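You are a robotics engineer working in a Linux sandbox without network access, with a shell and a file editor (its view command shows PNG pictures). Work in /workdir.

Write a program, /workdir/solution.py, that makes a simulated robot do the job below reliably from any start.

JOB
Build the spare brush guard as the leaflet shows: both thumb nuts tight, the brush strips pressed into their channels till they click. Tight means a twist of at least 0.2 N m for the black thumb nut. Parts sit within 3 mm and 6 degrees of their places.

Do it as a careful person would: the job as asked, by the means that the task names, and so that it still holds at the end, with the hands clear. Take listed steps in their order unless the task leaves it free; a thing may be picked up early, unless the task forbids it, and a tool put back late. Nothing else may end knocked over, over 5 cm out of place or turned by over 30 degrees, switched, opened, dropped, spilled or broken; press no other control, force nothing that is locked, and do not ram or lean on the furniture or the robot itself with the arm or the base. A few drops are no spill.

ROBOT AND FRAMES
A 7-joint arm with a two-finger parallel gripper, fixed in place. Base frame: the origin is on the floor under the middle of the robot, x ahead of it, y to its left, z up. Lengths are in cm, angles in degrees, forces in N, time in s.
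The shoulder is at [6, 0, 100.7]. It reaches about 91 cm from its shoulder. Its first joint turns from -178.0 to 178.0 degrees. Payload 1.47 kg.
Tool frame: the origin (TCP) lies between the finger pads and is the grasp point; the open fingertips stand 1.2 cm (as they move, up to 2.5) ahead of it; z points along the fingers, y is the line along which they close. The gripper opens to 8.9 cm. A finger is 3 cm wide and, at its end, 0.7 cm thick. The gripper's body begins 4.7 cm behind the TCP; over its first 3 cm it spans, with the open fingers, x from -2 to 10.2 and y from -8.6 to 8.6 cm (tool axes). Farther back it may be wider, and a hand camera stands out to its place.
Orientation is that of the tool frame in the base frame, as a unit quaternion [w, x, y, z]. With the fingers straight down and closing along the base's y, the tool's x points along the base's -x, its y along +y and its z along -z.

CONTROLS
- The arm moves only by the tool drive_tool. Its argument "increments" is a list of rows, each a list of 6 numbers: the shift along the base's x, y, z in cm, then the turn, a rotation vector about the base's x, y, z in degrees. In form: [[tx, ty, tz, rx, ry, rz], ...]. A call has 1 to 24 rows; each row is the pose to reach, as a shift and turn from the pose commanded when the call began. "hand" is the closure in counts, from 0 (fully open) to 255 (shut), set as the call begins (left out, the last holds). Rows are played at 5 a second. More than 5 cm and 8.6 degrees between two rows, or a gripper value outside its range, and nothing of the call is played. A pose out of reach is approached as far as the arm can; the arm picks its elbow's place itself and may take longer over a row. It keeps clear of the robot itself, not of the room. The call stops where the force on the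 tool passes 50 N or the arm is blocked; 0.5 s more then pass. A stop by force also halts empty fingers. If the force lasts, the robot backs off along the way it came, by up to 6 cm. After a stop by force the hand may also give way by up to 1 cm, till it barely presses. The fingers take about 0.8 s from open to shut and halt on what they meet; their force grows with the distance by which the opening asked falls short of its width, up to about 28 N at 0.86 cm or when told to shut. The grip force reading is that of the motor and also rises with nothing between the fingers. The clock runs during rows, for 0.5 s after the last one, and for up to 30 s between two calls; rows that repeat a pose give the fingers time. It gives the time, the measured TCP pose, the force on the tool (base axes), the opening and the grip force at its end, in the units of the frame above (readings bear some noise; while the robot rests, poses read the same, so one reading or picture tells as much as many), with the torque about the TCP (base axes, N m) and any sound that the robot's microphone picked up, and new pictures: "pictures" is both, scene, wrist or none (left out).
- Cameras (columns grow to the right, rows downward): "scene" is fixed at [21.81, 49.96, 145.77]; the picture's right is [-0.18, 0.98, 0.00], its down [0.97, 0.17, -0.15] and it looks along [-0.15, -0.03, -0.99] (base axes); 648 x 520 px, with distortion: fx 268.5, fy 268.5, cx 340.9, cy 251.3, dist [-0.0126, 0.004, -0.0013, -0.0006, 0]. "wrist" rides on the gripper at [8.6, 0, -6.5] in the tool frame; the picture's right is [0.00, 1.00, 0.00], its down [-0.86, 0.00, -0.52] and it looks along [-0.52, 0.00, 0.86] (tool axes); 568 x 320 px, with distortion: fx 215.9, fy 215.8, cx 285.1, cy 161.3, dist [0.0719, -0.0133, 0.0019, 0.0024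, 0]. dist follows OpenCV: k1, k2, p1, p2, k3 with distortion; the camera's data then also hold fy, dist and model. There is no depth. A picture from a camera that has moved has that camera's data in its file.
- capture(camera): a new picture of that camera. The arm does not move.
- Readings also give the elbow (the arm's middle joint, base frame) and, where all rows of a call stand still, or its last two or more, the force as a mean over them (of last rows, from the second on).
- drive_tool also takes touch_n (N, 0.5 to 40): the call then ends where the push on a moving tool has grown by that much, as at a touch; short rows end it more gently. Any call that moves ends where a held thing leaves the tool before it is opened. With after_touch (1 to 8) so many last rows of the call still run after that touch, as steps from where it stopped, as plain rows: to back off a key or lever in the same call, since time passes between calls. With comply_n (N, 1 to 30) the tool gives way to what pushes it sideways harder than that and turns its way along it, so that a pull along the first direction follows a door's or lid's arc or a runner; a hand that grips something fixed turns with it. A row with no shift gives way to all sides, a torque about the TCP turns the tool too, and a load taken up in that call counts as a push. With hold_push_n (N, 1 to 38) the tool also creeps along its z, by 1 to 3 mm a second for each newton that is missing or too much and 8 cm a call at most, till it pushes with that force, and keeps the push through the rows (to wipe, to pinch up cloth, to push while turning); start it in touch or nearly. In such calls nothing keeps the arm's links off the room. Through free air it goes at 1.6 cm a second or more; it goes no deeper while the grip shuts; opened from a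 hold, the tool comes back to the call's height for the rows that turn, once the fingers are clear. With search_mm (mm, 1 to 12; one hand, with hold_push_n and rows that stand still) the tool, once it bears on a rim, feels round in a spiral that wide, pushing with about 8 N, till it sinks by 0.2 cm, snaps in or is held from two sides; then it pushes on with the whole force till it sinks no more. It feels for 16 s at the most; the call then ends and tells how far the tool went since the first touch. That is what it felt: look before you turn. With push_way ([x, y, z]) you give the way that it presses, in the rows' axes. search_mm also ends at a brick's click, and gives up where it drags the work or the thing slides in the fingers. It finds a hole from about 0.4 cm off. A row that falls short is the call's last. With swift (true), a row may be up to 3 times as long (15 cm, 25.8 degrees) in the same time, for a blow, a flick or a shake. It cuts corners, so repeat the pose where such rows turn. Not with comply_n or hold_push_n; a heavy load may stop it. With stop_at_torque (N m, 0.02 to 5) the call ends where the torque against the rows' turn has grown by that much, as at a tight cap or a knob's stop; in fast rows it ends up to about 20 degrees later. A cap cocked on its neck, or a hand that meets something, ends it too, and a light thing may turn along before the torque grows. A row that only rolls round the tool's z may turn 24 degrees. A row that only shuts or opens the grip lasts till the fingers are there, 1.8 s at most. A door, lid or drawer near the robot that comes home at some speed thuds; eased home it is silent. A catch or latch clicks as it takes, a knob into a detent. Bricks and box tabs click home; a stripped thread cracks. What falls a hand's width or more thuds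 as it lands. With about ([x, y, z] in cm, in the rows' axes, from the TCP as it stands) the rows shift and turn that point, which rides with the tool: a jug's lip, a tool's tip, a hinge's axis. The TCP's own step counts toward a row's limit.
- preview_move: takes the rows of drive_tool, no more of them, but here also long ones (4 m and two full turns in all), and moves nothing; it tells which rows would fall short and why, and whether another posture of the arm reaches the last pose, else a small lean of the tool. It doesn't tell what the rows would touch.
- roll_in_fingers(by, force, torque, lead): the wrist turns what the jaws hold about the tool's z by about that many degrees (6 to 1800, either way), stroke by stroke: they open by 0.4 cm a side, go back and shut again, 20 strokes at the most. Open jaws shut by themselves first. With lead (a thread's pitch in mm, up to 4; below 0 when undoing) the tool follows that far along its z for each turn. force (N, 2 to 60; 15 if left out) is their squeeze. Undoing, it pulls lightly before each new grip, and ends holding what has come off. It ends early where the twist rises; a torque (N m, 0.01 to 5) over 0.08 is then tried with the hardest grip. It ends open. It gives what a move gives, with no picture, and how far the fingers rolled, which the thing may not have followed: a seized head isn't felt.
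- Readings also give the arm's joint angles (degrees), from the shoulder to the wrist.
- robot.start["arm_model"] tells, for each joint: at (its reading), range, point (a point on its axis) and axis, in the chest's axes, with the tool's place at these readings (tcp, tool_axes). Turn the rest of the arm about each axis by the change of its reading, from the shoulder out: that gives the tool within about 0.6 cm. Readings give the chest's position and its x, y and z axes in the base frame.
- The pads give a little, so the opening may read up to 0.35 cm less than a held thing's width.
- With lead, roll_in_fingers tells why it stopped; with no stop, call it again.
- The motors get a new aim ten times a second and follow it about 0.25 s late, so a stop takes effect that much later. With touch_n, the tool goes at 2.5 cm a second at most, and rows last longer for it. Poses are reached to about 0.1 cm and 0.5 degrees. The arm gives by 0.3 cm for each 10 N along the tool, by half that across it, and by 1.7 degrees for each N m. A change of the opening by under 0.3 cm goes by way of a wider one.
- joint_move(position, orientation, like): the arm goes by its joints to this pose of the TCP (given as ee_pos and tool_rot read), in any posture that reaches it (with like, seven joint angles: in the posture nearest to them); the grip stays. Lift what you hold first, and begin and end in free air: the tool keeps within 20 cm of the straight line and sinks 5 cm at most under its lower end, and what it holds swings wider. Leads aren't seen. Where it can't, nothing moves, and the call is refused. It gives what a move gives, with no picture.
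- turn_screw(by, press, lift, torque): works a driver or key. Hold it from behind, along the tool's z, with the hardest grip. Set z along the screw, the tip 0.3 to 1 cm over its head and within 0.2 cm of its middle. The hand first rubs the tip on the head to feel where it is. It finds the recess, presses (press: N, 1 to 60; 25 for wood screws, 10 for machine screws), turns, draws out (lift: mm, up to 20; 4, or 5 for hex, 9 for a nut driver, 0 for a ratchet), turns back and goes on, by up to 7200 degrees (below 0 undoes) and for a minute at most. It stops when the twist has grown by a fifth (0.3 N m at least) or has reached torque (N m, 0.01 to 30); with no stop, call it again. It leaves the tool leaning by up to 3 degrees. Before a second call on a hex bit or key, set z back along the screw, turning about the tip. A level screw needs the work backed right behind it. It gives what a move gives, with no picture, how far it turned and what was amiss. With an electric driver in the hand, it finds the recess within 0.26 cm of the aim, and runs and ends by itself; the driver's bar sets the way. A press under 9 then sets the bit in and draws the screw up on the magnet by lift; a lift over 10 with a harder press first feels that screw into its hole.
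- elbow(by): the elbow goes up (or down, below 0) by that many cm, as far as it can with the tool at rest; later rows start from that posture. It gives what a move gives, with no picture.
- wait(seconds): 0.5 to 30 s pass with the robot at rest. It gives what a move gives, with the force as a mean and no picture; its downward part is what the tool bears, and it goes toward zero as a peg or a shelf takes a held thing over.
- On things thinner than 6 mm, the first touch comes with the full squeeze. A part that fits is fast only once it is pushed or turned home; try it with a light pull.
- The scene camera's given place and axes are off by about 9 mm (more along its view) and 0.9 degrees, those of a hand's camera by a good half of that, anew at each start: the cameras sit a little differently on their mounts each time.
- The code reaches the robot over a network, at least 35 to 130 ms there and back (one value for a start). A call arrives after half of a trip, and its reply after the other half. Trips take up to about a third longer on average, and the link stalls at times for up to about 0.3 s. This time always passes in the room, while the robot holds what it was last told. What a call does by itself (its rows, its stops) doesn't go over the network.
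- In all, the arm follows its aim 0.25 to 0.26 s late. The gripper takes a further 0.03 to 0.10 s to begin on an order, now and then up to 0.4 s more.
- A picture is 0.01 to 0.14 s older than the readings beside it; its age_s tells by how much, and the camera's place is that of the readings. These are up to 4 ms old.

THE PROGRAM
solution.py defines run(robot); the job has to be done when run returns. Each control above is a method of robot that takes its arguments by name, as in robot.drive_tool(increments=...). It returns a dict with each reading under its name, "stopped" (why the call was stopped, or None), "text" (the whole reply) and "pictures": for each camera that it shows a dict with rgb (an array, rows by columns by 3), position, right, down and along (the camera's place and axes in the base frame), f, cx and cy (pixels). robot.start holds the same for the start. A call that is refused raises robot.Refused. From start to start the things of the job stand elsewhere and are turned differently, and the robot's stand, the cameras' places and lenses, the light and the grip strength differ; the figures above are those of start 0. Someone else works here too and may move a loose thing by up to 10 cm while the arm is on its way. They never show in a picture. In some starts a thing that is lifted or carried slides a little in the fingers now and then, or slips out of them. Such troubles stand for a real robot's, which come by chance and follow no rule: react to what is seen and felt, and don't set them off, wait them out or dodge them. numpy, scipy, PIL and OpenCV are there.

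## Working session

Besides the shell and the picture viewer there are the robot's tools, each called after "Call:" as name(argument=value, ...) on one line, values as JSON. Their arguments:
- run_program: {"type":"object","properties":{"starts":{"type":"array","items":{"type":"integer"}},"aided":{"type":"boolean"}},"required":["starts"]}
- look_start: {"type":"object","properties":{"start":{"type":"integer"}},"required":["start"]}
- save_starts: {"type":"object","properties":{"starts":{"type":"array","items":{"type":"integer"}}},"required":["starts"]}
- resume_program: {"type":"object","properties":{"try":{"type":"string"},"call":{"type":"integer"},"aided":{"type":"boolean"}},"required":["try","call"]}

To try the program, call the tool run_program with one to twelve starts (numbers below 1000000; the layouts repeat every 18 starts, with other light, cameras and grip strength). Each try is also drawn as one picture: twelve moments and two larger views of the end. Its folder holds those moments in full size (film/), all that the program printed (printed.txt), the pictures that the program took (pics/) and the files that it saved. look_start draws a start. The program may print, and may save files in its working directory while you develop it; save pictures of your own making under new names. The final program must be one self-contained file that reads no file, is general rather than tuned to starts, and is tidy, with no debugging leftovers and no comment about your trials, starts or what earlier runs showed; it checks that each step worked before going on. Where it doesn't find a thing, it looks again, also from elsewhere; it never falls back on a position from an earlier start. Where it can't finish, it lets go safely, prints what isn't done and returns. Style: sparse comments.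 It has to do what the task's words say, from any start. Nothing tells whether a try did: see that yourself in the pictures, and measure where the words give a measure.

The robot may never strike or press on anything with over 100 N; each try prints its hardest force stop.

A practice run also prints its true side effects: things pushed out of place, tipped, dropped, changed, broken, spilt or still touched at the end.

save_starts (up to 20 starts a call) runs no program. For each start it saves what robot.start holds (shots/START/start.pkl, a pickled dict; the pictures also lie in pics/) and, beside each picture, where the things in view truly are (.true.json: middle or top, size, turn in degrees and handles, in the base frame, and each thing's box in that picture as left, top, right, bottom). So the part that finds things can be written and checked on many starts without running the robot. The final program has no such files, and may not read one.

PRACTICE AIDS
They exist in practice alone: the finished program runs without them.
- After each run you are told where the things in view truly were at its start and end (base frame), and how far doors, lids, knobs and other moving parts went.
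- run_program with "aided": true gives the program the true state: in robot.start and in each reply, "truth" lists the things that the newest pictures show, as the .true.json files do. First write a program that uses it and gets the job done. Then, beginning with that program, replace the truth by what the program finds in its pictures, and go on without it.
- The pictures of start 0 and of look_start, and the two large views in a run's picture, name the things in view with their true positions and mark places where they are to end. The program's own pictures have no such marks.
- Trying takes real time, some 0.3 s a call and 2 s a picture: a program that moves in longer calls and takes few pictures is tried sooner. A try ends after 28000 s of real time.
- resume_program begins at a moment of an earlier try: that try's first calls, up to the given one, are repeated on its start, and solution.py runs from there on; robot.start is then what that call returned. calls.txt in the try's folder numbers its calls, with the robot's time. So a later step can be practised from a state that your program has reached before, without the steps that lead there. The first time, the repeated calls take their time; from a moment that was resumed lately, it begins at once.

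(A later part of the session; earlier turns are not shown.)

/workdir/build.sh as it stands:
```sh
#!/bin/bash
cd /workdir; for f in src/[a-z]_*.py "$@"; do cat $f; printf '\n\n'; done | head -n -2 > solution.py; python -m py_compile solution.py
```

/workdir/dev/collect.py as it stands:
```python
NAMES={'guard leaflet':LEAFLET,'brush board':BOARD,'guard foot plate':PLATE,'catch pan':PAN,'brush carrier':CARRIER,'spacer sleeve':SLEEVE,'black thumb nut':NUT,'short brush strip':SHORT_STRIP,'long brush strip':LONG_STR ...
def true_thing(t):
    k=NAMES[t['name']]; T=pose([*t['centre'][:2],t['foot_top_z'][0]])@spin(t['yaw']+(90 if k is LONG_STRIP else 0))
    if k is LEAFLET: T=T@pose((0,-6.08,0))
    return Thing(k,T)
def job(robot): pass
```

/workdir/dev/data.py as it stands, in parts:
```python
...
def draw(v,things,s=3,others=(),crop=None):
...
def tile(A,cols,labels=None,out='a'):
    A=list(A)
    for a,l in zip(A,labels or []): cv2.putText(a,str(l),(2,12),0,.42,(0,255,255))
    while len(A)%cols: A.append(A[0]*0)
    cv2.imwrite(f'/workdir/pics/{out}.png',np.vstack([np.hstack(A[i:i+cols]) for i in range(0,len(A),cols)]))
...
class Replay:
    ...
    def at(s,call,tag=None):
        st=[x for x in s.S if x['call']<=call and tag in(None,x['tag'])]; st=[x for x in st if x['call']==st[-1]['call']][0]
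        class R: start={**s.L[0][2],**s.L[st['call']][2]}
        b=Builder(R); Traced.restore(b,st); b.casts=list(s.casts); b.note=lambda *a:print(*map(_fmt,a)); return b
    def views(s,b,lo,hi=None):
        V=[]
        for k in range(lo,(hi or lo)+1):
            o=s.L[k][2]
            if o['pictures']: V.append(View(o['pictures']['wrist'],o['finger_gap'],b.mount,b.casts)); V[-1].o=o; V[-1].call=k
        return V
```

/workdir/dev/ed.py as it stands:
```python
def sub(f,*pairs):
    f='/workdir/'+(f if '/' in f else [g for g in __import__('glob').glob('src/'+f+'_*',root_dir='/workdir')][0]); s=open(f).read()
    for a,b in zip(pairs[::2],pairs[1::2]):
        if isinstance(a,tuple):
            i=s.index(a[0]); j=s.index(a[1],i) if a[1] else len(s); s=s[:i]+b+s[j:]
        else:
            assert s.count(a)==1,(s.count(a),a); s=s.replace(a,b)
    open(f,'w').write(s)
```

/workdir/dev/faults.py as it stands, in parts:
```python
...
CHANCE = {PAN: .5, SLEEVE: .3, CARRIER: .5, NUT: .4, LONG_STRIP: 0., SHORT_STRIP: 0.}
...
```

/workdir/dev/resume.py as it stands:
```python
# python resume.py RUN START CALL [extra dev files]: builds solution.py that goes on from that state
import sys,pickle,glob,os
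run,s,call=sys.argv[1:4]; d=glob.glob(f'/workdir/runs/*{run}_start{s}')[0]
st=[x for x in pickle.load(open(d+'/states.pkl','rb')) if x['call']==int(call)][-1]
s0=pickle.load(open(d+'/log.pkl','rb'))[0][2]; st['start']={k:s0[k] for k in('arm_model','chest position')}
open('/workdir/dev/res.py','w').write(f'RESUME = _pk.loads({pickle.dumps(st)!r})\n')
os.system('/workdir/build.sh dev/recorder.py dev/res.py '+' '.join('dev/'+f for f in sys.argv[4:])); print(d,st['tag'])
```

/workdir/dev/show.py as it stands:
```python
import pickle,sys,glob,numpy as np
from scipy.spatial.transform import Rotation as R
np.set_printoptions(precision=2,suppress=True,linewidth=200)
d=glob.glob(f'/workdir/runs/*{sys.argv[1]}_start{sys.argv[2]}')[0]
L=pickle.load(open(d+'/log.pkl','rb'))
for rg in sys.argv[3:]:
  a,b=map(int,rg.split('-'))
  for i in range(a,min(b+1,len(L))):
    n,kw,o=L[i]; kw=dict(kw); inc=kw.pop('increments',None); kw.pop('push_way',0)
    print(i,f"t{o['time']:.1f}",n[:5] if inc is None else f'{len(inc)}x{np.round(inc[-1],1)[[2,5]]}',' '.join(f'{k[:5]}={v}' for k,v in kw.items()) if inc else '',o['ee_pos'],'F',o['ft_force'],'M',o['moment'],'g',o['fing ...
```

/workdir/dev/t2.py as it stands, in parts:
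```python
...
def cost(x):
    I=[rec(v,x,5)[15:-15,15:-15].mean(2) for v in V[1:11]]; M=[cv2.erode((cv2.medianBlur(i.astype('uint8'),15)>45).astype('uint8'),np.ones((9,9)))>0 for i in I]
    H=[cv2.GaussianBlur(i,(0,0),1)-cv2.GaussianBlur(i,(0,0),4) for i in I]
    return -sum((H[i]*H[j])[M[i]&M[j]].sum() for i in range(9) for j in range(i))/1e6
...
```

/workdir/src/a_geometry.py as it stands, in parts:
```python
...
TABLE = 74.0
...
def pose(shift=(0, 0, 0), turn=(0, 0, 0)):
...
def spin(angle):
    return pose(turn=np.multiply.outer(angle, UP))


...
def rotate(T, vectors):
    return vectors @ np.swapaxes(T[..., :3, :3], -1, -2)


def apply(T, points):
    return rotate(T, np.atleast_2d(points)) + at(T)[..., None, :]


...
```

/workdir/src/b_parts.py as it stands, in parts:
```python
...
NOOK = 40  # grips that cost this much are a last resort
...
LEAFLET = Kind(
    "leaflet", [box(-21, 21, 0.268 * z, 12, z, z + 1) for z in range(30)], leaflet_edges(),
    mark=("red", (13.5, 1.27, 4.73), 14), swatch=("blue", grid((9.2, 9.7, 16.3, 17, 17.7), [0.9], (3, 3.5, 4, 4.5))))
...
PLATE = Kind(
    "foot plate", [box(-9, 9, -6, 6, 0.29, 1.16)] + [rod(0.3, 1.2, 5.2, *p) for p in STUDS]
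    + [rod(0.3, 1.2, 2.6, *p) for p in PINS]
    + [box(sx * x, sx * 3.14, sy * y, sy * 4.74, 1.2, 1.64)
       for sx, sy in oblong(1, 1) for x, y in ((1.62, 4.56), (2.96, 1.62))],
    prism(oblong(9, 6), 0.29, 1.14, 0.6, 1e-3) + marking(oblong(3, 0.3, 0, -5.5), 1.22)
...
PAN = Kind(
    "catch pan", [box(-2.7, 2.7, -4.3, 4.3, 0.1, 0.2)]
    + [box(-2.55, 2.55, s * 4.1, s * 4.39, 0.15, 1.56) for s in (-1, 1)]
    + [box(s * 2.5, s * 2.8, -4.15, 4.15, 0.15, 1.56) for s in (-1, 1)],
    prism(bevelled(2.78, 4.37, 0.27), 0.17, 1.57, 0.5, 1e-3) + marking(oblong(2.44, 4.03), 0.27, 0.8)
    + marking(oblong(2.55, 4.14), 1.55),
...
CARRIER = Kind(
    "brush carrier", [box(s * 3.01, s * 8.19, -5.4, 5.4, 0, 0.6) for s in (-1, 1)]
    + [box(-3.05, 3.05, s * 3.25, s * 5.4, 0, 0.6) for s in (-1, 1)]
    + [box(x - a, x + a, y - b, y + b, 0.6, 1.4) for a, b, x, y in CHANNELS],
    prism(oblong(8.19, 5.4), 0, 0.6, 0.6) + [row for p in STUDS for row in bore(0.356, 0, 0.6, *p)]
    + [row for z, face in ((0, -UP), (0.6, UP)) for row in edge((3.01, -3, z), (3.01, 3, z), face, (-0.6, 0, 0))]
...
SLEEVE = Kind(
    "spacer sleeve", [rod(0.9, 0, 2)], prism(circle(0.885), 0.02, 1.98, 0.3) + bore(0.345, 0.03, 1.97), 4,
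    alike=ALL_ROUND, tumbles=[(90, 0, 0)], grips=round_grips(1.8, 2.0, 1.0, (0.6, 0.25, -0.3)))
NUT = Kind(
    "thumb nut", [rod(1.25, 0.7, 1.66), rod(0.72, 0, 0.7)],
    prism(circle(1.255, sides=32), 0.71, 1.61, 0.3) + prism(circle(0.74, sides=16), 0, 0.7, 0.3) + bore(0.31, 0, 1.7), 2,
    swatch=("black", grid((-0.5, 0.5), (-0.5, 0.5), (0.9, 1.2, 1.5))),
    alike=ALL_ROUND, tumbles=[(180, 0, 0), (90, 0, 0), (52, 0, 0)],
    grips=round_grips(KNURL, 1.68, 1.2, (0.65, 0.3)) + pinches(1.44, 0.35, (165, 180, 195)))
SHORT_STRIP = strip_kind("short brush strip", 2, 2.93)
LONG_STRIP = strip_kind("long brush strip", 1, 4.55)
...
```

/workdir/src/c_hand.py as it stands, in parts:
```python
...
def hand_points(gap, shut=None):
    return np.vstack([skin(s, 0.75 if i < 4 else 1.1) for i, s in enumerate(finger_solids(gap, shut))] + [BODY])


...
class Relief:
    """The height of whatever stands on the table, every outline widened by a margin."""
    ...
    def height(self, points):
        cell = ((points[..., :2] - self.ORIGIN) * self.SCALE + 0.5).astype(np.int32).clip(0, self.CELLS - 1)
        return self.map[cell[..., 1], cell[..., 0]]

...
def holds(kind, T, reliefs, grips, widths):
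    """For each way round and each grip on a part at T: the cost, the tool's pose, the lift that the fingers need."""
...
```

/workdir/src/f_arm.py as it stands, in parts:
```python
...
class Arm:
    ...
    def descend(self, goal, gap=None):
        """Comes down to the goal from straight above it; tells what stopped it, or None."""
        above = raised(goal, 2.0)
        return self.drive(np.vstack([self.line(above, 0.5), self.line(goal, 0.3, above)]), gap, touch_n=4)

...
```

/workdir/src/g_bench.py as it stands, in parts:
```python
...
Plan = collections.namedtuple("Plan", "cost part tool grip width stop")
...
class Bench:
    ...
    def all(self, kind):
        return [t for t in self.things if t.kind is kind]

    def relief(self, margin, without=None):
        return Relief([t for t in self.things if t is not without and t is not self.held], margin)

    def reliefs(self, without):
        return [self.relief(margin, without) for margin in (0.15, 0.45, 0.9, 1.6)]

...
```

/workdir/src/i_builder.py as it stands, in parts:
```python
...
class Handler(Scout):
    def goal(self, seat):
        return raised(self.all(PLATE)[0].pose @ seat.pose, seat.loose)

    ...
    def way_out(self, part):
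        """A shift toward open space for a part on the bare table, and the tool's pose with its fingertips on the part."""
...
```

Call:
run_program(starts=[81,82,83,84,85,86,87,88,89], aided=true)

```text
start 81: the program ran to its end; ended at 347 s after 181 calls; force stops 0; side effects: none; picture: runs/037_start81/film.png
truly, at the start (base frame, cm): guard foot plate middle [45.7, 48.5, 76.6], turned -52.0 degrees; catch pan middle [24.5, 48.9, 74.8], turned 135.0 degrees; spacer sleeve middle [28.8, 39.0, 75.0], turned 166.0 degrees; spacer sleeve middle [38.3, 40.7, 75.0], turned 26.0 degrees; spacer sleeve middle [72.9, 31.5, 75.0], turned 155.0 degrees; spacer sleeve middle [59.3, 15.0, 75.6], turned -9.0 degrees; brush carrier middle [28.3, 65.9, 74.7], turned -47.0 degrees; black thumb nut middle [61.8, 20.1, 75.4], turned -66.0 degrees; black thumb nut middle [38.4, 33.3, 74.8], turned -91.0 degrees; long brush strip middle [59.2, 35.9, 77.9], turned -135.0 degrees; short brush strip middle [54.4, 33.2, 77.9], turned -45.0 degrees; short brush strip middle [62.2, 25.5, 77.9], turned -45.0 degrees; brush board middle [56.6, 27.6, 74.6], turned -45.0 degrees; guard leaflet middle [49.8, 67.1, 88.7], turned -43.0 degrees
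truly, at the end (base frame, cm): guard foot plate middle [45.7, 48.5, 76.6], turned -53.0 degrees; catch pan middle [45.7, 48.4, 76.0], turned 127.0 degrees; brush carrier middle [45.7, 48.4, 77.9], turned -53.0 degrees; black thumb nut middle [53.0, 45.5, 79.2], turned -65.0 degrees; black thumb nut middle [44.8, 56.3, 79.2], turned 10.0 degrees; long brush strip middle [59.2, 35.9, 77.9], turned -135.0 degrees; short brush strip middle [54.4, 33.2, 77.9], turned -45.0 degrees; short brush strip middle [62.2, 25.5, 77.9], turned -45.0 degrees; guard leaflet middle [49.8, 67.1, 88.7], turned -43.0 degrees; brush board middle [56.6, 27.6, 74.6], turned -45.0 degrees
truly, parts that move: sample box left back ear turns from 90 (shut) to 0 (open) degrees: 0 at the start, 0 to 0 on the way, 0 at the end; sample box left side turns from 90 (shut) to 0 (open) degrees: 0 at the start, 0 to 0 on the way, 0 at the end; sample box left lid wing turns from 90 (shut) to 0 (open) degrees: 0 at the start, 0 to 0 on the way, 0 at the end
drop nut 130 drop nut 160 The brush guard is built.
real 265 cpu 31

start 82: the program ran to its end; ended at 743 s after 297 calls; force stops 0; side effects: none; picture: runs/037_start82/film.png
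truly, at the start (base frame, cm): guard foot plate middle [32.2, 49.9, 76.6], turned 54.0 degrees; catch pan middle [8.8, 54.2, 74.8], turned 83.0 degrees; spacer sleeve middle [34.4, 29.8, 75.6], turned -74.0 degrees; spacer sleeve middle [50.2, 22.9, 75.6], turned 0.0 degrees; spacer sleeve middle [36.6, 39.7, 75.0], turned 159.0 degrees; spacer sleeve middle [25.7, 33.3, 75.0], turned 137.0 degrees; brush carrier middle [19.9, 65.7, 74.7], turned -99.0 degrees; black thumb nut middle [33.1, 25.0, 74.8], turned 138.0 degrees; black thumb nut middle [38.5, 21.7, 74.8], turned 162.0 degrees; long brush strip middle [48.6, 39.5, 77.9], turned -135.0 degrees; short brush strip middle [43.8, 36.8, 77.9], turned -45.0 degrees; short brush strip middle [51.6, 29.0, 77.9], turned -45.0 degrees; guard leaflet middle [45.8, 64.3, 88.7], turned -45.0 degrees; brush board middle [46.0, 31.1, 74.6], turned -45.0 degrees
truly, at the end (base frame, cm): guard foot plate middle [32.2, 49.8, 76.6], turned 54.0 degrees; catch pan middle [32.2, 49.8, 76.0], turned 54.0 degrees; brush carrier middle [32.2, 49.8, 77.9], turned 53.0 degrees; black thumb nut middle [33.9, 49.8, 76.8], turned 23.0 degrees; black thumb nut middle [24.9, 46.7, 79.2], turned 157.0 degrees; long brush strip middle [48.6, 39.5, 77.9], turned -135.0 degrees; short brush strip middle [43.8, 36.8, 77.9], turned -45.0 degrees; short brush strip middle [51.6, 29.0, 77.9], turned -45.0 degrees; brush board middle [46.0, 31.1, 74.6], turned -45.0 degrees; moulded knob middle [66.5, 4.3, 74.8], turned -5.0 degrees; connector middle [58.3, -3.2, 74.8], turned -57.0 degrees; guard leaflet middle [45.8, 64.3, 88.7], turned -45.0 degrees
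truly, parts that move: sample box left back ear turns from 90 (shut) to 0 (open) degrees: 0 at the start, 0 to 0 on the way, 0 at the end; sample box left side turns from 90 (shut) to 0 (open) degrees: 0 at the start, 0 to 0 on the way, 0 at the end
drop sleeve 44 drop sleeve 100 drop sleeve 131 drop nut 193 drop nut 221 230 t454 thumb nut lies where the fingers cannot get at it
236 t483 thumb nut lies where the fingers cannot get at it
242 t507 thumb nut lies where the fingers cannot get at it
248 t532 thumb nut lies where the fingers cannot get at it
254 t555 thumb nut lies where the fingers cannot get at it
260 t580 thumb nut lies where the fingers cannot get at it
266 t604 thumb nut lies where the fingers cannot get at it
272 t628 thumb nut lies where the fingers cannot get at it
278 t653 thumb nut lies where the fingers cannot get at it
284 t678 thumb nut lies where the fingers cannot get at it
290 t703 thumb nut lies where the fingers cannot get at it
296 t728 thumb nut lies where the fingers cannot get at it
Stopped, because the thumb nut lies where the fingers cannot get at it. Not done: thumb nut.
real 594 cpu 215

start 83: the program ran to its end; ended at 380 s after 203 calls; force stops 0; side effects: none; picture: runs/037_start83/film.png
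truly, at the start (base frame, cm): guard foot plate middle [42.2, 43.1, 76.6], turned -173.0 degrees; catch pan middle [20.8, 61.5, 74.8], turned 46.0 degrees; spacer sleeve middle [53.2, 52.2, 75.0], turned -152.0 degrees; spacer sleeve middle [50.9, 32.3, 75.0], turned 143.0 degrees; spacer sleeve middle [66.5, 19.1, 75.6], turned -127.0 degrees; spacer sleeve middle [49.3, 22.9, 75.0], turned 60.0 degrees; brush carrier middle [32.3, 65.8, 74.7], turned 124.0 degrees; black thumb nut middle [69.2, 14.1, 74.8], turned 128.0 degrees; black thumb nut middle [64.6, 44.4, 74.8], turned 55.0 degrees; long brush strip middle [66.3, 35.9, 77.9], turned -135.0 degrees; short brush strip middle [61.5, 33.2, 77.9], turned -45.0 degrees; short brush strip middle [69.3, 25.5, 77.9], turned -45.0 degrees
truly, at the end (base frame, cm): guard foot plate middle [42.2, 43.1, 76.6], turned -173.0 degrees; catch pan middle [42.2, 43.0, 76.0], turned 7.0 degrees; brush carrier middle [42.1, 43.0, 77.9], turned -173.0 degrees; black thumb nut middle [49.4, 39.9, 79.2], turned 136.0 degrees; black thumb nut middle [35.9, 38.3, 79.2], turned 66.0 degrees; long brush strip middle [66.3, 35.9, 77.9], turned -135.0 degrees; short brush strip middle [61.5, 33.2, 77.9], turned -45.0 degrees; short brush strip middle [69.3, 25.5, 77.9], turned -45.0 degrees; guard leaflet middle [61.0, 63.0, 88.7], turned -45.0 degrees; brush board middle [63.6, 27.6, 74.6], turned -45.0 degrees
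truly, parts that move: sample box left back ear turns from 90 (shut) to 0 (open) degrees: 0 at the start, 0 to 0 on the way, 0 at the end
drop sleeve 61 drop sleeve 110 drop nut 156 drop nut 184 The brush guard is built.
real 275 cpu 38

start 84: the program ran to its end; ended at 502 s after 270 calls; force stops 0; side effects: none; picture: runs/037_start84/film.png
truly, at the start (base frame, cm): guard foot plate middle [37.4, 53.3, 76.6], turned -132.0 degrees; catch pan middle [24.9, 59.8, 74.8], turned -105.0 degrees; spacer sleeve middle [64.4, 31.8, 75.6], turned -90.0 degrees; spacer sleeve middle [45.2, 43.8, 75.0], turned -20.0 degrees; spacer sleeve middle [43.5, 26.9, 75.6], turned 80.0 degrees; spacer sleeve middle [45.7, 19.3, 75.0], turned 17.0 degrees; brush carrier middle [17.6, 73.5, 74.7], turned -136.0 degrees; black thumb nut middle [50.7, 51.0, 74.8], turned -58.0 degrees; black thumb nut middle [53.4, 16.3, 75.4], turned 138.0 degrees; long brush strip middle [55.7, 39.5, 77.9], turned -135.0 degrees; short brush strip middle [50.9, 36.8, 77.9], turned -45.0 degrees; short brush strip middle [58.7, 29.0, 77.9], turned -45.0 degrees; brush board middle [53.0, 31.1, 74.6], turned -45.0 degrees; guard leaflet middle [53.6, 63.2, 88.7], turned -44.0 degrees
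truly, at the end (base frame, cm): guard foot plate middle [37.4, 53.3, 76.6], turned -132.0 degrees; catch pan middle [37.4, 53.4, 76.0], turned -132.0 degrees; brush carrier middle [37.5, 53.4, 77.9], turned -132.0 degrees; black thumb nut middle [35.9, 45.6, 79.2], turned -41.0 degrees; black thumb nut middle [45.0, 55.7, 79.2], turned -170.0 degrees; long brush strip middle [55.7, 39.5, 77.9], turned -135.0 degrees; short brush strip middle [50.9, 36.8, 77.9], turned -45.0 degrees; short brush strip middle [58.7, 29.0, 77.9], turned -45.0 degrees; guard leaflet middle [53.6, 63.2, 88.7], turned -44.0 degrees; brush board middle [53.0, 31.1, 74.6], turned -45.0 degrees
truly, parts that move: sample box left side turns from 90 (shut) to 0 (open) degrees: 0 at the start, 0 to 0 on the way, 0 at the end; sample box left front ear turns from 90 (shut) to 0 (open) degrees: -0 at the start, -0 to -0 on the way, -0 at the end
drop pan 28 drop sleeve 62 drop sleeve 117 153 t286 spacer sleeve is not where it was
177 t339  row 15: the held thing left the tool; the commanded pose is 
drop nut 210 drop nut 249 The brush guard is built.
real 357 cpu 47

start 85: the program ran to its end; ended at 388 s after 203 calls; force stops 0; side effects: none; picture: runs/037_start85/film.png
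truly, at the start (base frame, cm): guard foot plate middle [32.1, 32.4, 76.6], turned -144.0 degrees; catch pan middle [6.7, 45.9, 74.8], turned 55.0 degrees; spacer sleeve middle [18.6, 34.7, 75.0], turned 170.0 degrees; spacer sleeve middle [14.0, 34.0, 75.0], turned -46.0 degrees; spacer sleeve middle [42.9, 3.7, 75.0], turned 147.0 degrees; spacer sleeve middle [33.8, 12.6, 75.0], turned -151.0 degrees; brush carrier middle [16.7, 54.7, 74.7], turned 136.0 degrees; black thumb nut middle [32.1, 50.4, 74.8], turned -180.0 degrees; black thumb nut middle [36.6, 16.2, 75.4], turned 111.0 degrees; long brush strip middle [50.2, 26.9, 77.9], turned -131.0 degrees; short brush strip middle [45.6, 23.9, 77.9], turned -41.0 degrees; short brush strip middle [53.8, 16.6, 77.9], turned -41.0 degrees; guard leaflet middle [46.0, 50.5, 88.7], turned -45.0 degrees
truly, at the end (base frame, cm): guard foot plate middle [32.1, 32.4, 76.6], turned -144.0 degrees; catch pan middle [32.1, 32.4, 76.0], turned 36.0 degrees; spacer sleeve middle [29.0, 25.2, 76.2], turned -39.0 degrees; spacer sleeve middle [39.9, 33.2, 76.2], turned 153.0 degrees; brush carrier middle [32.1, 32.5, 77.9], turned -144.0 degrees; black thumb nut middle [39.9, 33.3, 79.2], turned 159.0 degrees; black thumb nut middle [29.0, 25.2, 79.2], turned -55.0 degrees; long brush strip middle [50.2, 26.9, 77.9], turned -131.0 degrees; short brush strip middle [45.6, 23.9, 77.9], turned -41.0 degrees; short brush strip middle [53.8, 16.6, 77.9], turned -41.0 degrees; brush board middle [48.1, 18.4, 74.6], turned -41.0 degrees; guard leaflet middle [46.0, 50.5, 88.7], turned -45.0 degrees
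truly, parts that move: sample box left side turns from 90 (shut) to 0 (open) degrees: 0 at the start, 0 to 0 on the way, 0 at the end; sample box left lid wing turns from 90 (shut) to 0 (open) degrees: 0 at the start, 0 to 0 on the way, 0 at the end
drop sleeve 99 drop nut 146 drop nut 176 The brush guard is built.
real 299 cpu 39

start 86: the program ran to its end; ended at 485 s after 244 calls; force stops 0; side effects: none; picture: runs/037_start86/film.png
truly, at the start (base frame, cm): guard foot plate middle [42.1, 46.2, 76.6], turned -52.0 degrees; catch pan middle [13.2, 51.8, 74.8], turned 73.0 degrees; spacer sleeve middle [26.0, 41.9, 75.0], turned -77.0 degrees; spacer sleeve middle [30.7, 34.6, 75.0], turned 64.0 degrees; spacer sleeve middle [56.1, 15.4, 75.6], turned -165.0 degrees; spacer sleeve middle [63.0, 33.5, 75.0], turned -141.0 degrees; brush carrier middle [26.9, 60.2, 74.7], turned -56.0 degrees; black thumb nut middle [36.2, 31.4, 74.8], turned -21.0 degrees; black thumb nut middle [44.5, 24.2, 75.4], turned 155.0 degrees; long brush strip middle [54.7, 30.0, 77.9], turned -134.0 degrees; short brush strip middle [49.9, 27.2, 77.9], turned -44.0 degrees; short brush strip middle [57.8, 19.6, 77.9], turned -44.0 degrees
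truly, at the end (base frame, cm): guard foot plate middle [42.1, 46.2, 76.6], turned -51.0 degrees; catch pan middle [42.2, 46.2, 76.0], turned -51.0 degrees; brush carrier middle [42.2, 46.2, 77.9], turned -51.0 degrees; black thumb nut middle [49.5, 43.4, 79.2], turned -44.0 degrees; black thumb nut middle [41.0, 54.0, 79.2], turned -76.0 degrees; long brush strip middle [54.7, 30.0, 77.9], turned -134.0 degrees; short brush strip middle [49.9, 27.2, 77.9], turned -44.0 degrees; short brush strip middle [57.8, 19.6, 77.9], turned -44.0 degrees; guard leaflet middle [52.6, 58.3, 88.7], turned -45.0 degrees; brush board middle [52.1, 21.6, 74.6], turned -44.0 degrees
truly, parts that move: sample box left back ear turns from 90 (shut) to 0 (open) degrees: 0 at the start, 0 to 0 on the way, 0 at the end
drop pan 28 drop sleeve 106 drop sleeve 140 drop nut 190 drop nut 223 The brush guard is built.
real 352 cpu 50

start 87: the program ran to its end; ended at 558 s after 273 calls; force stops 0; side effects: none; picture: runs/037_start87/film.png
truly, at the start (base frame, cm): guard foot plate middle [45.7, 49.2, 76.6], turned -53.0 degrees; catch pan middle [30.8, 42.8, 74.8], turned -155.0 degrees; spacer sleeve middle [43.3, 22.7, 74.9], turned 133.0 degrees; spacer sleeve middle [60.2, 43.6, 75.0], turned -89.0 degrees; spacer sleeve middle [41.4, 34.4, 75.0], turned -138.0 degrees; spacer sleeve middle [67.3, 34.6, 75.0], turned 133.0 degrees; brush carrier middle [27.2, 62.7, 74.7], turned -55.0 degrees; black thumb nut middle [75.0, 33.5, 74.8], turned -124.0 degrees; black thumb nut middle [35.1, 32.0, 74.8], turned -50.0 degrees; long brush strip middle [59.6, 34.9, 77.9], turned -134.0 degrees; short brush strip middle [54.9, 32.1, 77.9], turned -44.0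 degrees; short brush strip middle [62.8, 24.5, 77.9], turned -44.0 degrees; brush board middle [57.1, 26.5, 74.6], turned -44.0 degrees; connector middle [68.9, -6.7, 74.8], turned -57.0 degrees; moulded knob middle [77.1, 0.7, 74.8], turned -5.0 degrees
truly, at the end (base frame, cm): guard foot plate middle [45.6, 48.9, 76.6], turned -55.0 degrees; catch pan middle [45.6, 48.9, 76.0], turned 125.0 degrees; brush carrier middle [45.6, 48.9, 77.9], turned -55.0 degrees; black thumb nut middle [52.8, 45.6, 79.2], turned -140.0 degrees; long brush strip middle [59.6, 34.9, 77.9], turned -134.0 degrees; short brush strip middle [54.9, 32.1, 77.9], turned -44.0 degrees; short brush strip middle [62.8, 24.5, 77.9], turned -44.0 degrees; guard leaflet middle [59.1, 58.7, 88.7], turned -46.0 degrees; brush board middle [57.1, 26.5, 74.6], turned -44.0 degrees
truly, parts that move: sample box left back ear turns from 90 (shut) to 0 (open) degrees: 0 at the start, 0 to 0 on the way, 0 at the end; sample box left lid wing turns from 90 (shut) to 0 (open) degrees: 0 at the start, 0 to 0 on the way, 0 at the end; sample box left side turns from 90 (shut) to 0 (open) degrees: 0 at the start, 0 to 0 on the way, 0 at the end
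drop pan 28 99 t211  row 15: the held thing left the tool; the commanded pose is n
143 t298 brush carrier is not in the fingers
158 t325 brush carrier is not where it was
drop nut 187 drop nut 220 The brush guard is built.
real 427 cpu 57

start 88: the program ran to its end; ended at 341 s after 182 calls; force stops 0; side effects: none; picture: runs/037_start88/film.png
truly, at the start (base frame, cm): guard foot plate middle [35.7, 35.2, 76.6], turned -131.0 degrees; catch pan middle [9.5, 51.6, 74.8], turned -38.0 degrees; spacer sleeve middle [19.1, 35.2, 75.0], turned -38.0 degrees; spacer sleeve middle [58.3, 23.1, 75.6], turned 94.0 degrees; spacer sleeve middle [48.1, 7.2, 75.6], turned 172.0 degrees; spacer sleeve middle [67.8, 22.2, 75.0], turned 76.0 degrees; brush carrier middle [23.2, 55.8, 74.7], turned -47.0 degrees; black thumb nut middle [40.0, 14.1, 75.4], turned -82.0 degrees; black thumb nut middle [55.4, 6.7, 74.8], turned -111.0 degrees; long brush strip middle [50.4, 28.1, 77.9], turned -133.0 degrees; short brush strip middle [45.7, 25.3, 77.9], turned -43.0 degrees; short brush strip middle [53.7, 17.8, 77.9], turned -43.0 degrees
truly, at the end (base frame, cm): guard foot plate middle [35.7, 35.1, 76.6], turned -132.0 degrees; catch pan middle [35.7, 35.1, 76.0], turned 48.0 degrees; brush carrier middle [35.7, 35.1, 77.9], turned -132.0 degrees; black thumb nut middle [43.2, 37.5, 79.2], turned -58.0 degrees; black thumb nut middle [34.1, 27.3, 79.2], turned -106.0 degrees; long brush strip middle [50.4, 28.1, 77.9], turned -133.0 degrees; short brush strip middle [45.7, 25.3, 77.9], turned -43.0 degrees; short brush strip middle [53.7, 17.8, 77.9], turned -43.0 degrees; brush board middle [48.0, 19.7, 74.6], turned -43.0 degrees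; guard leaflet middle [44.8, 56.5, 88.7], turned -44.0 degrees
truly, parts that move: sample box left back ear turns from 90 (shut) to 0 (open) degrees: 0 at the start, 0 to 0 on the way, 0 at the end; sample box left lid wing turns from 90 (shut) to 0 (open) degrees: 0 at the start, 0 to 0 on the way, 0 at the end; sample box left side turns from 90 (shut) to 0 (open) degrees: 0 at the start, 0 to 0 on the way, 0 at the end
drop nut 131 drop nut 162 The brush guard is built.
real 252 cpu 29

start 89: the program ran to its end; ended at 526 s after 274 calls; force stops 0; side effects: none; picture: runs/037_start89/film.png
truly, at the start (base frame, cm): guard foot plate middle [38.8, 48.4, 76.6], turned -38.0 degrees; catch pan middle [7.2, 59.6, 74.8], turned 100.0 degrees; spacer sleeve middle [55.0, 42.9, 75.0], turned -49.0 degrees; spacer sleeve middle [25.1, 37.4, 75.0], turned -10.0 degrees; spacer sleeve middle [46.1, 27.2, 75.6], turned 34.0 degrees; spacer sleeve middle [36.0, 35.6, 75.0], turned -173.0 degrees; brush carrier middle [23.0, 66.2, 74.7], turned -54.0 degrees; black thumb nut middle [22.7, 49.4, 74.8], turned -55.0 degrees; black thumb nut middle [61.9, 19.6, 74.8], turned -69.0 degrees; long brush strip middle [52.2, 35.9, 77.9], turned -135.0 degrees; short brush strip middle [47.4, 33.2, 77.9], turned -45.0 degrees; short brush strip middle [55.1, 25.5, 77.9], turned -45.0 degrees; guard leaflet middle [48.0, 62.1, 88.7], turned -45.0 degrees; brush board middle [49.5, 27.6, 74.6], turned -45.0 degrees
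truly, at the end (base frame, cm): guard foot plate middle [38.8, 48.4, 76.6], turned -38.0 degrees; catch pan middle [38.9, 48.5, 76.0], turned 142.0 degrees; brush carrier middle [38.8, 48.5, 77.9], turned -38.0 degrees; black thumb nut middle [35.9, 55.8, 79.2], turned -3.0 degrees; black thumb nut middle [46.7, 47.4, 79.2], turned -133.0 degrees; long brush strip middle [52.2, 35.9, 77.9], turned -135.0 degrees; short brush strip middle [47.4, 33.2, 77.9], turned -45.0 degrees; guard leaflet middle [48.0, 62.1, 88.7], turned -45.0 degrees; brush board middle [49.5, 27.6, 74.6], turned -45.0 degrees
truly, parts that move: sample box left side turns from 90 (shut) to 0 (open) degrees: 0 at the start, 0 to 0 on the way, 0 at the end
drop sleeve 44 80 t159  row 12: the held thing left the tool; the commanded pose is n
95 t192  row 10: the held thing left the tool; the commanded pose is n
drop sleeve 140 drop nut 224 drop nut 254 The brush guard is built.
real 373 cpu 59
```

```bash
cd /workdir/dev && cat track.py; python track.py 37 87 nut | tail -8; awk '$1>=136 && $1<=170' ../runs/037_start87/notes.txt | grep -v "there [^b]" | cut -c1-150; python show.py 37 87 139-145; python track.py 37 87 carrier | head -12; grep -v " there" ../runs/037_start82/notes.txt | awk '$1>=215 && $1<=231' | cut -c1-150; cat > t40.py <<'E'
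from data import *
R=Replay(37,82); b=R.at(230,'fill')
V=R.views(b,222,236)
nut=[t for t in b.things if t.kind is NUT and not t.seat][0]
P=inv(b.all(PLATE)[0].pose)
print(nut.middle, apply(P, nut.middle),(P@nut.pose)[:3,2])
tile([draw(v,[nut],4,b.things,(420,320)) for v in V[:3]],3,[v.call for v in V[:3]])
E
python t40.py
```

```text
from data import *
R=Replay(sys.argv[1],sys.argv[2]); seen=[]
for c,(n,kw,o) in enumerate(R.L):
    if o['pictures']:
        for t in o['truth']:
            if any(w in t['name'] for w in sys.argv[3:]):
                old=[s for s in seen if s[0]==t['name'] and norm(np.subtract(s[1],t['centre']))<.25]
                if old: old[0][3]=c
                else: seen.append([t['name'],t['centre'],c,c,t['tilt']])
for s in seen: print(*s)
black thumb nut [35.1, 32.0, 74.8] 0 181 0
black thumb nut [34.7, 34.2, 74.8] 192 198 0
black thumb nut [44.8, 57.0, 81.1] 202 202 0
black thumb nut [44.8, 56.9, 79.2] 214 264 0
black thumb nut [65.5, 40.6, 75.3] 225 231 90
black thumb nut [53.0, 20.5, 77.0] 235 235 90
black thumb nut [53.4, 20.4, 75.9] 242 258 90
black thumb nut [53.0, 46.1, 81.4] 264 264 0
138 t288 inspect spacer sleeve 0.88 [ 0.03 -0.02 -0.02] 0.23
138 t288 fill 5
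138 t288 plan brush carrier 0.95 [ 30.6   64.99  77.28  -0.    -0.   124.58] stop None
140 t292  there brush carrier True [-0.03  0.03] 0.92 167
143 t298 TROUBLE the brush carrier is not in the fingers
151 t311 found brush carrier 0.89 [27.36 62.66 74.7 ] [0. 0. 1.]
151 t311 fill 5
151 t311 plan brush carrier 0.96 [ 30.73  64.98  77.28  -0.    -0.   124.54] stop None
152 t314  there brush carrier False [0. 0.] 0.04 167
158 t325  there brush carrier False [0. 0.] 0.03 496
158 t325 found brush carrier 0.91 [31.98 65.03 74.7 ] [0. 0. 1.]
158 t325 TROUBLE the brush carrier is not where it was
164 t336  there brush carrier True [ 0.   -0.02] 0.92 500
164 t336 fill 5
164 t336 plan brush carrier 3.19 [ 28.58  62.72  77.28  -0.    -0.   123.92] stop None
165 t339  there brush carrier True [-0.01  0.03] 0.84 188
168 t344 fill 5
169 t348  in hand [-0.04  0.02 -0.02] [-0.06 -0.    0.02] (array([0.95]), array([143.]))
139 t290.4 joint  [30.66, 64.93, 81.28] F [0.2, -0.3, -0.5] M [-0.01, -0.02, -0.01] g 8.82   
140 t292.5 1x[0. 0.] hand=135 pictu=wrist [30.57, 65.0, 81.29] F [-0.4, -0.1, -0.4] M [0.0, 0.0, 0.01] g 4.28   
141 t295.5 12x[-4.   0.1] touch=4 hand=178 [30.53, 65.16, 77.33] F [-0.3, 0.6, 0.2] M [0.0, -0.05, 0.01] g 2.71   
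142 t296.6 1x[ 0. -0.] hand=255 [30.53, 65.16, 77.35] F [-0.9, -0.4, 0.3] M [0.2, 0.02, 0.03] g 1.67   
143 t297.6 2x[ 1.2 -0. ]  [30.52, 65.12, 78.43] F [-0.1, 0.6, -0.4] M [0.04, -0.01, 0.0] g 0.75   
144 t298.7 1x[ 0. -0.] hand=178 [30.52, 65.14, 78.49] F [-0.2, -0.7, -0.6] M [0.0, 0.05, 0.01] g 2.68   
145 t299.9 3x[ 2.6 -0. ]  [30.59, 64.97, 81.04] F [1.5, -0.3, -0.1] M [0.02, -0.01, 0.0] g 2.68   
brush carrier [27.2, 62.7, 74.7] 0 151 0
brush carrier [32.0, 65.0, 74.7] 152 165 0
brush carrier [45.8, 49.1, 81.1] 169 169 0
brush carrier [45.7, 49.1, 77.9] 177 264 0
218 t435 fill 7
220 t439 DROP thumb nut [31.08 51.02 83.48]
222 t441 TROUBLE the arm was stopped on its way: ~
230 t454 found thumb nut 0.71 [33.96 49.72 76.66] [-0.41  0.91  0.  ]
230 t454 fill 7
230 t454 plan thumb nut inf [ 33.06  51.74  76.66 -82.18 -36.69  24.06] stop None
230 t454 TROUBLE the thumb nut lies where the fingers cannot get at it
[33.96 49.72 76.66] [[ 1.02 -1.41  2.65]] [0.49 0.87 0.  ]
```

View /workdir/pics/a.png

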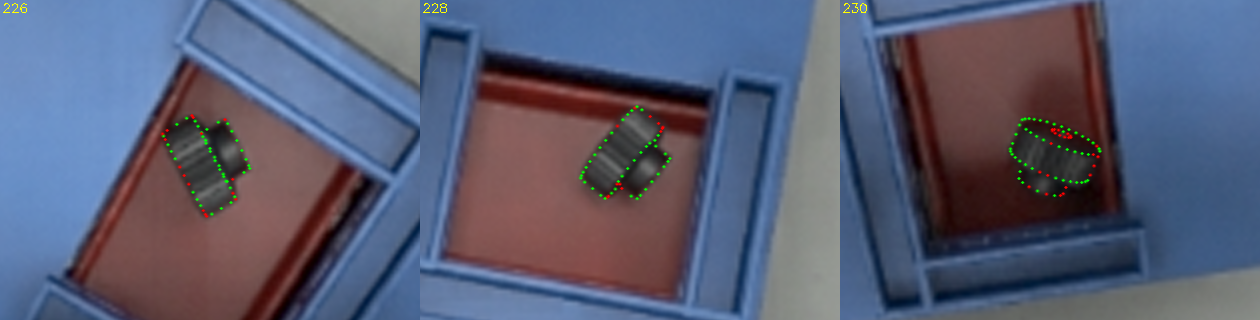

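```bash
cd /workdir/dev && python - <<'E'
from ed import sub
sub('g', """        nooks = self.relief(3), Relief(self.all(LEAFLET), 7)
""", """        clutter = self.relief(3)
        nooks = Relief(self.all(LEAFLET), 7), Relief([pan for pan in self.all(PAN) if pan.seat], 2)
""", """                                 + np.minimum(nooks[0].height(load) - TABLE, 6) / 4 + 4 * (nooks[1].height(load) > TABLE))
""", """                                 + np.minimum(clutter.height(load) - TABLE, 6) / 4
                                 + 4 * sum(nook.height(load) > TABLE for nook in nooks))
""")
sub('i', "for a part on the bare table, and", "for a part on level ground, and", "for far in (2.5, 5, 7.5)])", "for far in (1.2, 2.5, 5, 7.5)])",
"if relief.height(top + steps).max() > TABLE or", "if np.ptp(relief.height(top + steps)) > 0.1 or")
E
cat > t44.py <<'E'
from data import *
R=Replay(37,82); b=R.at(230,'fill')
nut=[t for t in b.things if t.kind is NUT and not t.seat][0]
P=b.all(PLATE)[0].pose
s,t=b.way_out(nut); print(rotate(inv(P),s),(inv(P)@t)[:3,0])
rel=b.reliefs(nut)
for r,rest in enumerate(NUT.rests):
    out=[]
    for xy in((0,0),(.5,.5),(.5,-1)):
        o=''
        for yaw in range(0,180,20):
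            T=P@pose((*xy,1.4))@spin(yaw)@rest
            c,_,l=holds(NUT,T,rel,NUT.grips,NUT.widths); o+='+' if (np.isfinite(c)&(l==0)).any() else '-'
            if r<2: break
        out.append(o)
    print(r,out)
E
python t44.py
```

```text
[-0.61  2.42  0.  ] [0.99 0.13 0.  ]
0 ['+', '-', '-']
1 ['+', '+', '+']
2 ['++--++-++', '-++------', '---------']
3 ['---------', '----+----', '---------']
```

```bash
cd /workdir/dev && python - <<'E'
from ed import sub
sub('c', "def holds(kind, T, reliefs, grips, widths):", "def holds(kind, T, reliefs, grips, widths, play=1.0):", "hand_points(width + 1.0, width) for", "hand_points(width + play, width) for")
sub('g', '"cost part tool grip width stop"', '"cost part tool grip width play stop"', "def plan(self, part, goal, dearest):", "def plan(self, part, goal, dearest, play):",
"holds(kind, T, reliefs, grips, widths)", "holds(kind, T, reliefs, grips, widths, play)",
"""        return Plan(cost[best], part, tools[best], grips[best[1]], widths[best[1]], stops[onward[:, best[1]].argmin()])
""", """        stop = stops[onward[:, best[1]].argmin()]
        return Plan(cost[best], part, tools[best], grips[best[1]], widths[best[1]], play, stop)
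""", '''by way of a stop to grip it anew."""
''', '''by way of a stop to grip it anew.

        Only grips that cost less than dearest are tried, with the fingers opened by play beyond the part."""
''')
sub('i', """        for dearest, enough in ((4, 9), (NOOK, np.inf), (np.inf, np.inf)):
            plan = min((self.plan(part, self.goal(seat), dearest) for part in parts), key=lambda p: p.cost)
""", """        for *limits, enough in ((4, 1.0, 9), (NOOK, 1.0, np.inf), (np.inf, 0.5, np.inf)):
            plan = min((self.plan(part, self.goal(seat), *limits) for part in parts), key=lambda p: p.cost)
""", "if arm.descend(tool, plan.width + 1.0):", "if arm.descend(tool, plan.width + plan.play):")
E
sed -i 's/NUT.grips,NUT.widths)/NUT.grips,NUT.widths,.5)/' t44.py; python t44.py; cat > skipnuts.py <<'E'
CHANCE.update({PAN: 0, SLEEVE: 0, CARRIER: 0, NUT: 0})
E
python resume.py 037 82 230 faults.py skipnuts.py
```

```text
[-0.61  2.42  0.  ] [0.99 0.13 0.  ]
0 ['+', '-', '-']
1 ['+', '+', '+']
2 ['+++++++++', '++++++--+', '+---+--+-']
3 ['+---++---', '++-+++---', '---------']
/workdir/runs/037_start82 fill
```

Call:
resume_program(try="037_start82", call=230, aided=true)

```text
start 82: the program ran to its end; ended at 703 s after 94 calls; force stops 0; side effects: none; picture: runs/038_start82/film.png
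truly, at the start (base frame, cm): guard foot plate middle [32.2, 49.9, 76.6], turned 54.0 degrees; catch pan middle [8.8, 54.2, 74.8], turned 83.0 degrees; spacer sleeve middle [34.4, 29.8, 75.6], turned -74.0 degrees; spacer sleeve middle [50.2, 22.9, 75.6], turned 0.0 degrees; spacer sleeve middle [36.6, 39.7, 75.0], turned 159.0 degrees; spacer sleeve middle [25.7, 33.3, 75.0], turned 137.0 degrees; brush carrier middle [19.9, 65.7, 74.7], turned -99.0 degrees; black thumb nut middle [33.1, 25.0, 74.8], turned 138.0 degrees; black thumb nut middle [38.5, 21.7, 74.8], turned 162.0 degrees; long brush strip middle [48.6, 39.5, 77.9], turned -135.0 degrees; short brush strip middle [43.8, 36.8, 77.9], turned -45.0 degrees; short brush strip middle [51.6, 29.0, 77.9], turned -45.0 degrees; guard leaflet middle [45.8, 64.3, 88.7], turned -45.0 degrees; brush board middle [46.0, 31.1, 74.6], turned -45.0 degrees
truly, at the end (base frame, cm): guard foot plate middle [32.2, 49.8, 76.6], turned 54.0 degrees; catch pan middle [32.2, 49.9, 76.0], turned 54.0 degrees; brush carrier middle [32.2, 49.8, 77.9], turned 54.0 degrees; black thumb nut middle [24.9, 46.7, 79.2], turned 157.0 degrees; long brush strip middle [48.6, 39.5, 77.9], turned -135.0 degrees; short brush strip middle [43.8, 36.8, 77.9], turned -45.0 degrees; short brush strip middle [51.6, 29.0, 77.9], turned -45.0 degrees; guard leaflet middle [45.8, 64.3, 88.7], turned -45.0 degrees; brush board middle [46.0, 31.1, 74.6], turned -45.0 degrees
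truly, parts that move: sample box left back ear turns from 90 (shut) to 0 (open) degrees: 0 at the start, 0 to 0 on the way, 0 at the end; sample box left side turns from 90 (shut) to 0 (open) degrees: 0 at the start, 0 to 0 on the way, 0 at the end
5 t477 TROUBLE there is no room to grip the thumb nut
15 t513 TROUBLE there is no room to grip the thumb nut
26 t549 TROUBLE there is no room to grip the thumb nut
The brush guard is built.
real 193 cpu 77
```

```bash
cd /workdir/dev && grep -v " there [^t]" ../runs/038_start82/notes.txt | cut -c1-170 | head -50; python track.py 38 82 nut
```

```text
0 t454 fill 7
0 t454 plan thumb nut inf [ 33.06  51.74  76.66 -82.18 -36.69  24.06] stop None
11 t487 found thumb nut 0.72 [32.12 51.34 75.97] [0.11 0.04 0.99]
11 t487 fill 7
11 t487 plan thumb nut inf [ 32.36  51.43  78.16  -2.2    6.08 181.15] stop None
22 t526 found thumb nut 0.78 [31.97 50.9  75.79] [ 0.02 -0.02  1.  ]
22 t526 fill 7
22 t526 plan thumb nut inf [ 32.01  50.84  78.     1.38   0.9  180.88] stop None
33 t562 found thumb nut 0.78 [31.51 50.48 76.24] [-0. -0. -1.]
33 t562 fill 7
33 t562 plan thumb nut 128.45 [ 31.51  50.48  79.1   -0.    -0.   148.25] stop (array([13.17, 57.86, 75.66]), array([ 0., -0., -1.]))
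34 t581  there thumb nut False [0. 0.] 0.36 66
41 t594  there thumb nut True [0.01 0.01] 0.83 210
46 t605  in hand [0. 0. 0.] [0. 0. 0.] (array([0.21]), array([43.]))
50 t610 fill 7
50 t610 plan thumb nut 72.90 [ 11.8   58.03  76.81  -7.38 -59.54  -7.06] stop (array([ 9.34, 52.93, 75.25]), array([ 1.  , -0.08,  0.  ]))
53 t625  there thumb nut True [-0.02 -0.07] 0.87 70
58 t637  in hand [0. 0. 0.] [0. 0. 0.] (array([0.47]), array([59.]))
62 t642 fill 7
62 t642 plan thumb nut 10.95 [ 12.29  52.69  77.01   3.54  44.86 175.49] stop None
67 t650  there thumb nut False [0. 0.] 0.23 56
74 t664  there thumb nut True [-0.02  0.95] 0.76 184
74 t664 plan thumb nut 10.92 [ 12.27  53.69  77.01   2.51  44.93 176.8 ] stop None
76 t668  there thumb nut False [0. 0.] 0.46 56
83 t681  there thumb nut True [-0.  0.] 0.78 184
88 t690 fill 7
89 t694  in hand [0.1  0.02 0.03] [-0.    3.62 -0.  ] (array([0.74]), array([42.]))
93 t700 fill 7
black thumb nut [33.9, 49.8, 76.8] 0 0 90
black thumb nut [24.9, 46.7, 79.2] 0 89 0
black thumb nut [32.1, 51.4, 76.4] 7 11 180
black thumb nut [32.0, 50.9, 76.4] 18 22 180
black thumb nut [31.5, 50.5, 76.4] 29 41 180
black thumb nut [13.2, 57.9, 76.2] 46 46 180
black thumb nut [13.2, 57.8, 74.8] 53 53 180
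black thumb nut [10.1, 52.8, 77.0] 58 58 90
black thumb nut [10.1, 53.9, 75.3] 67 83 90
black thumb nut [33.1, 57.6, 81.4] 89 89 1
```

```bash
cd /workdir && cat > dev/faults4.py <<'E'
CHANCE.update({PAN: 0, SLEEVE: 0, CARRIER: 0, NUT: 0, LONG_STRIP: 1.0, SHORT_STRIP: .7})
SEATS = _SEATS
E
./build.sh dev/recorder.py dev/faults.py dev/faults4.py
```

```text
(no output)
```

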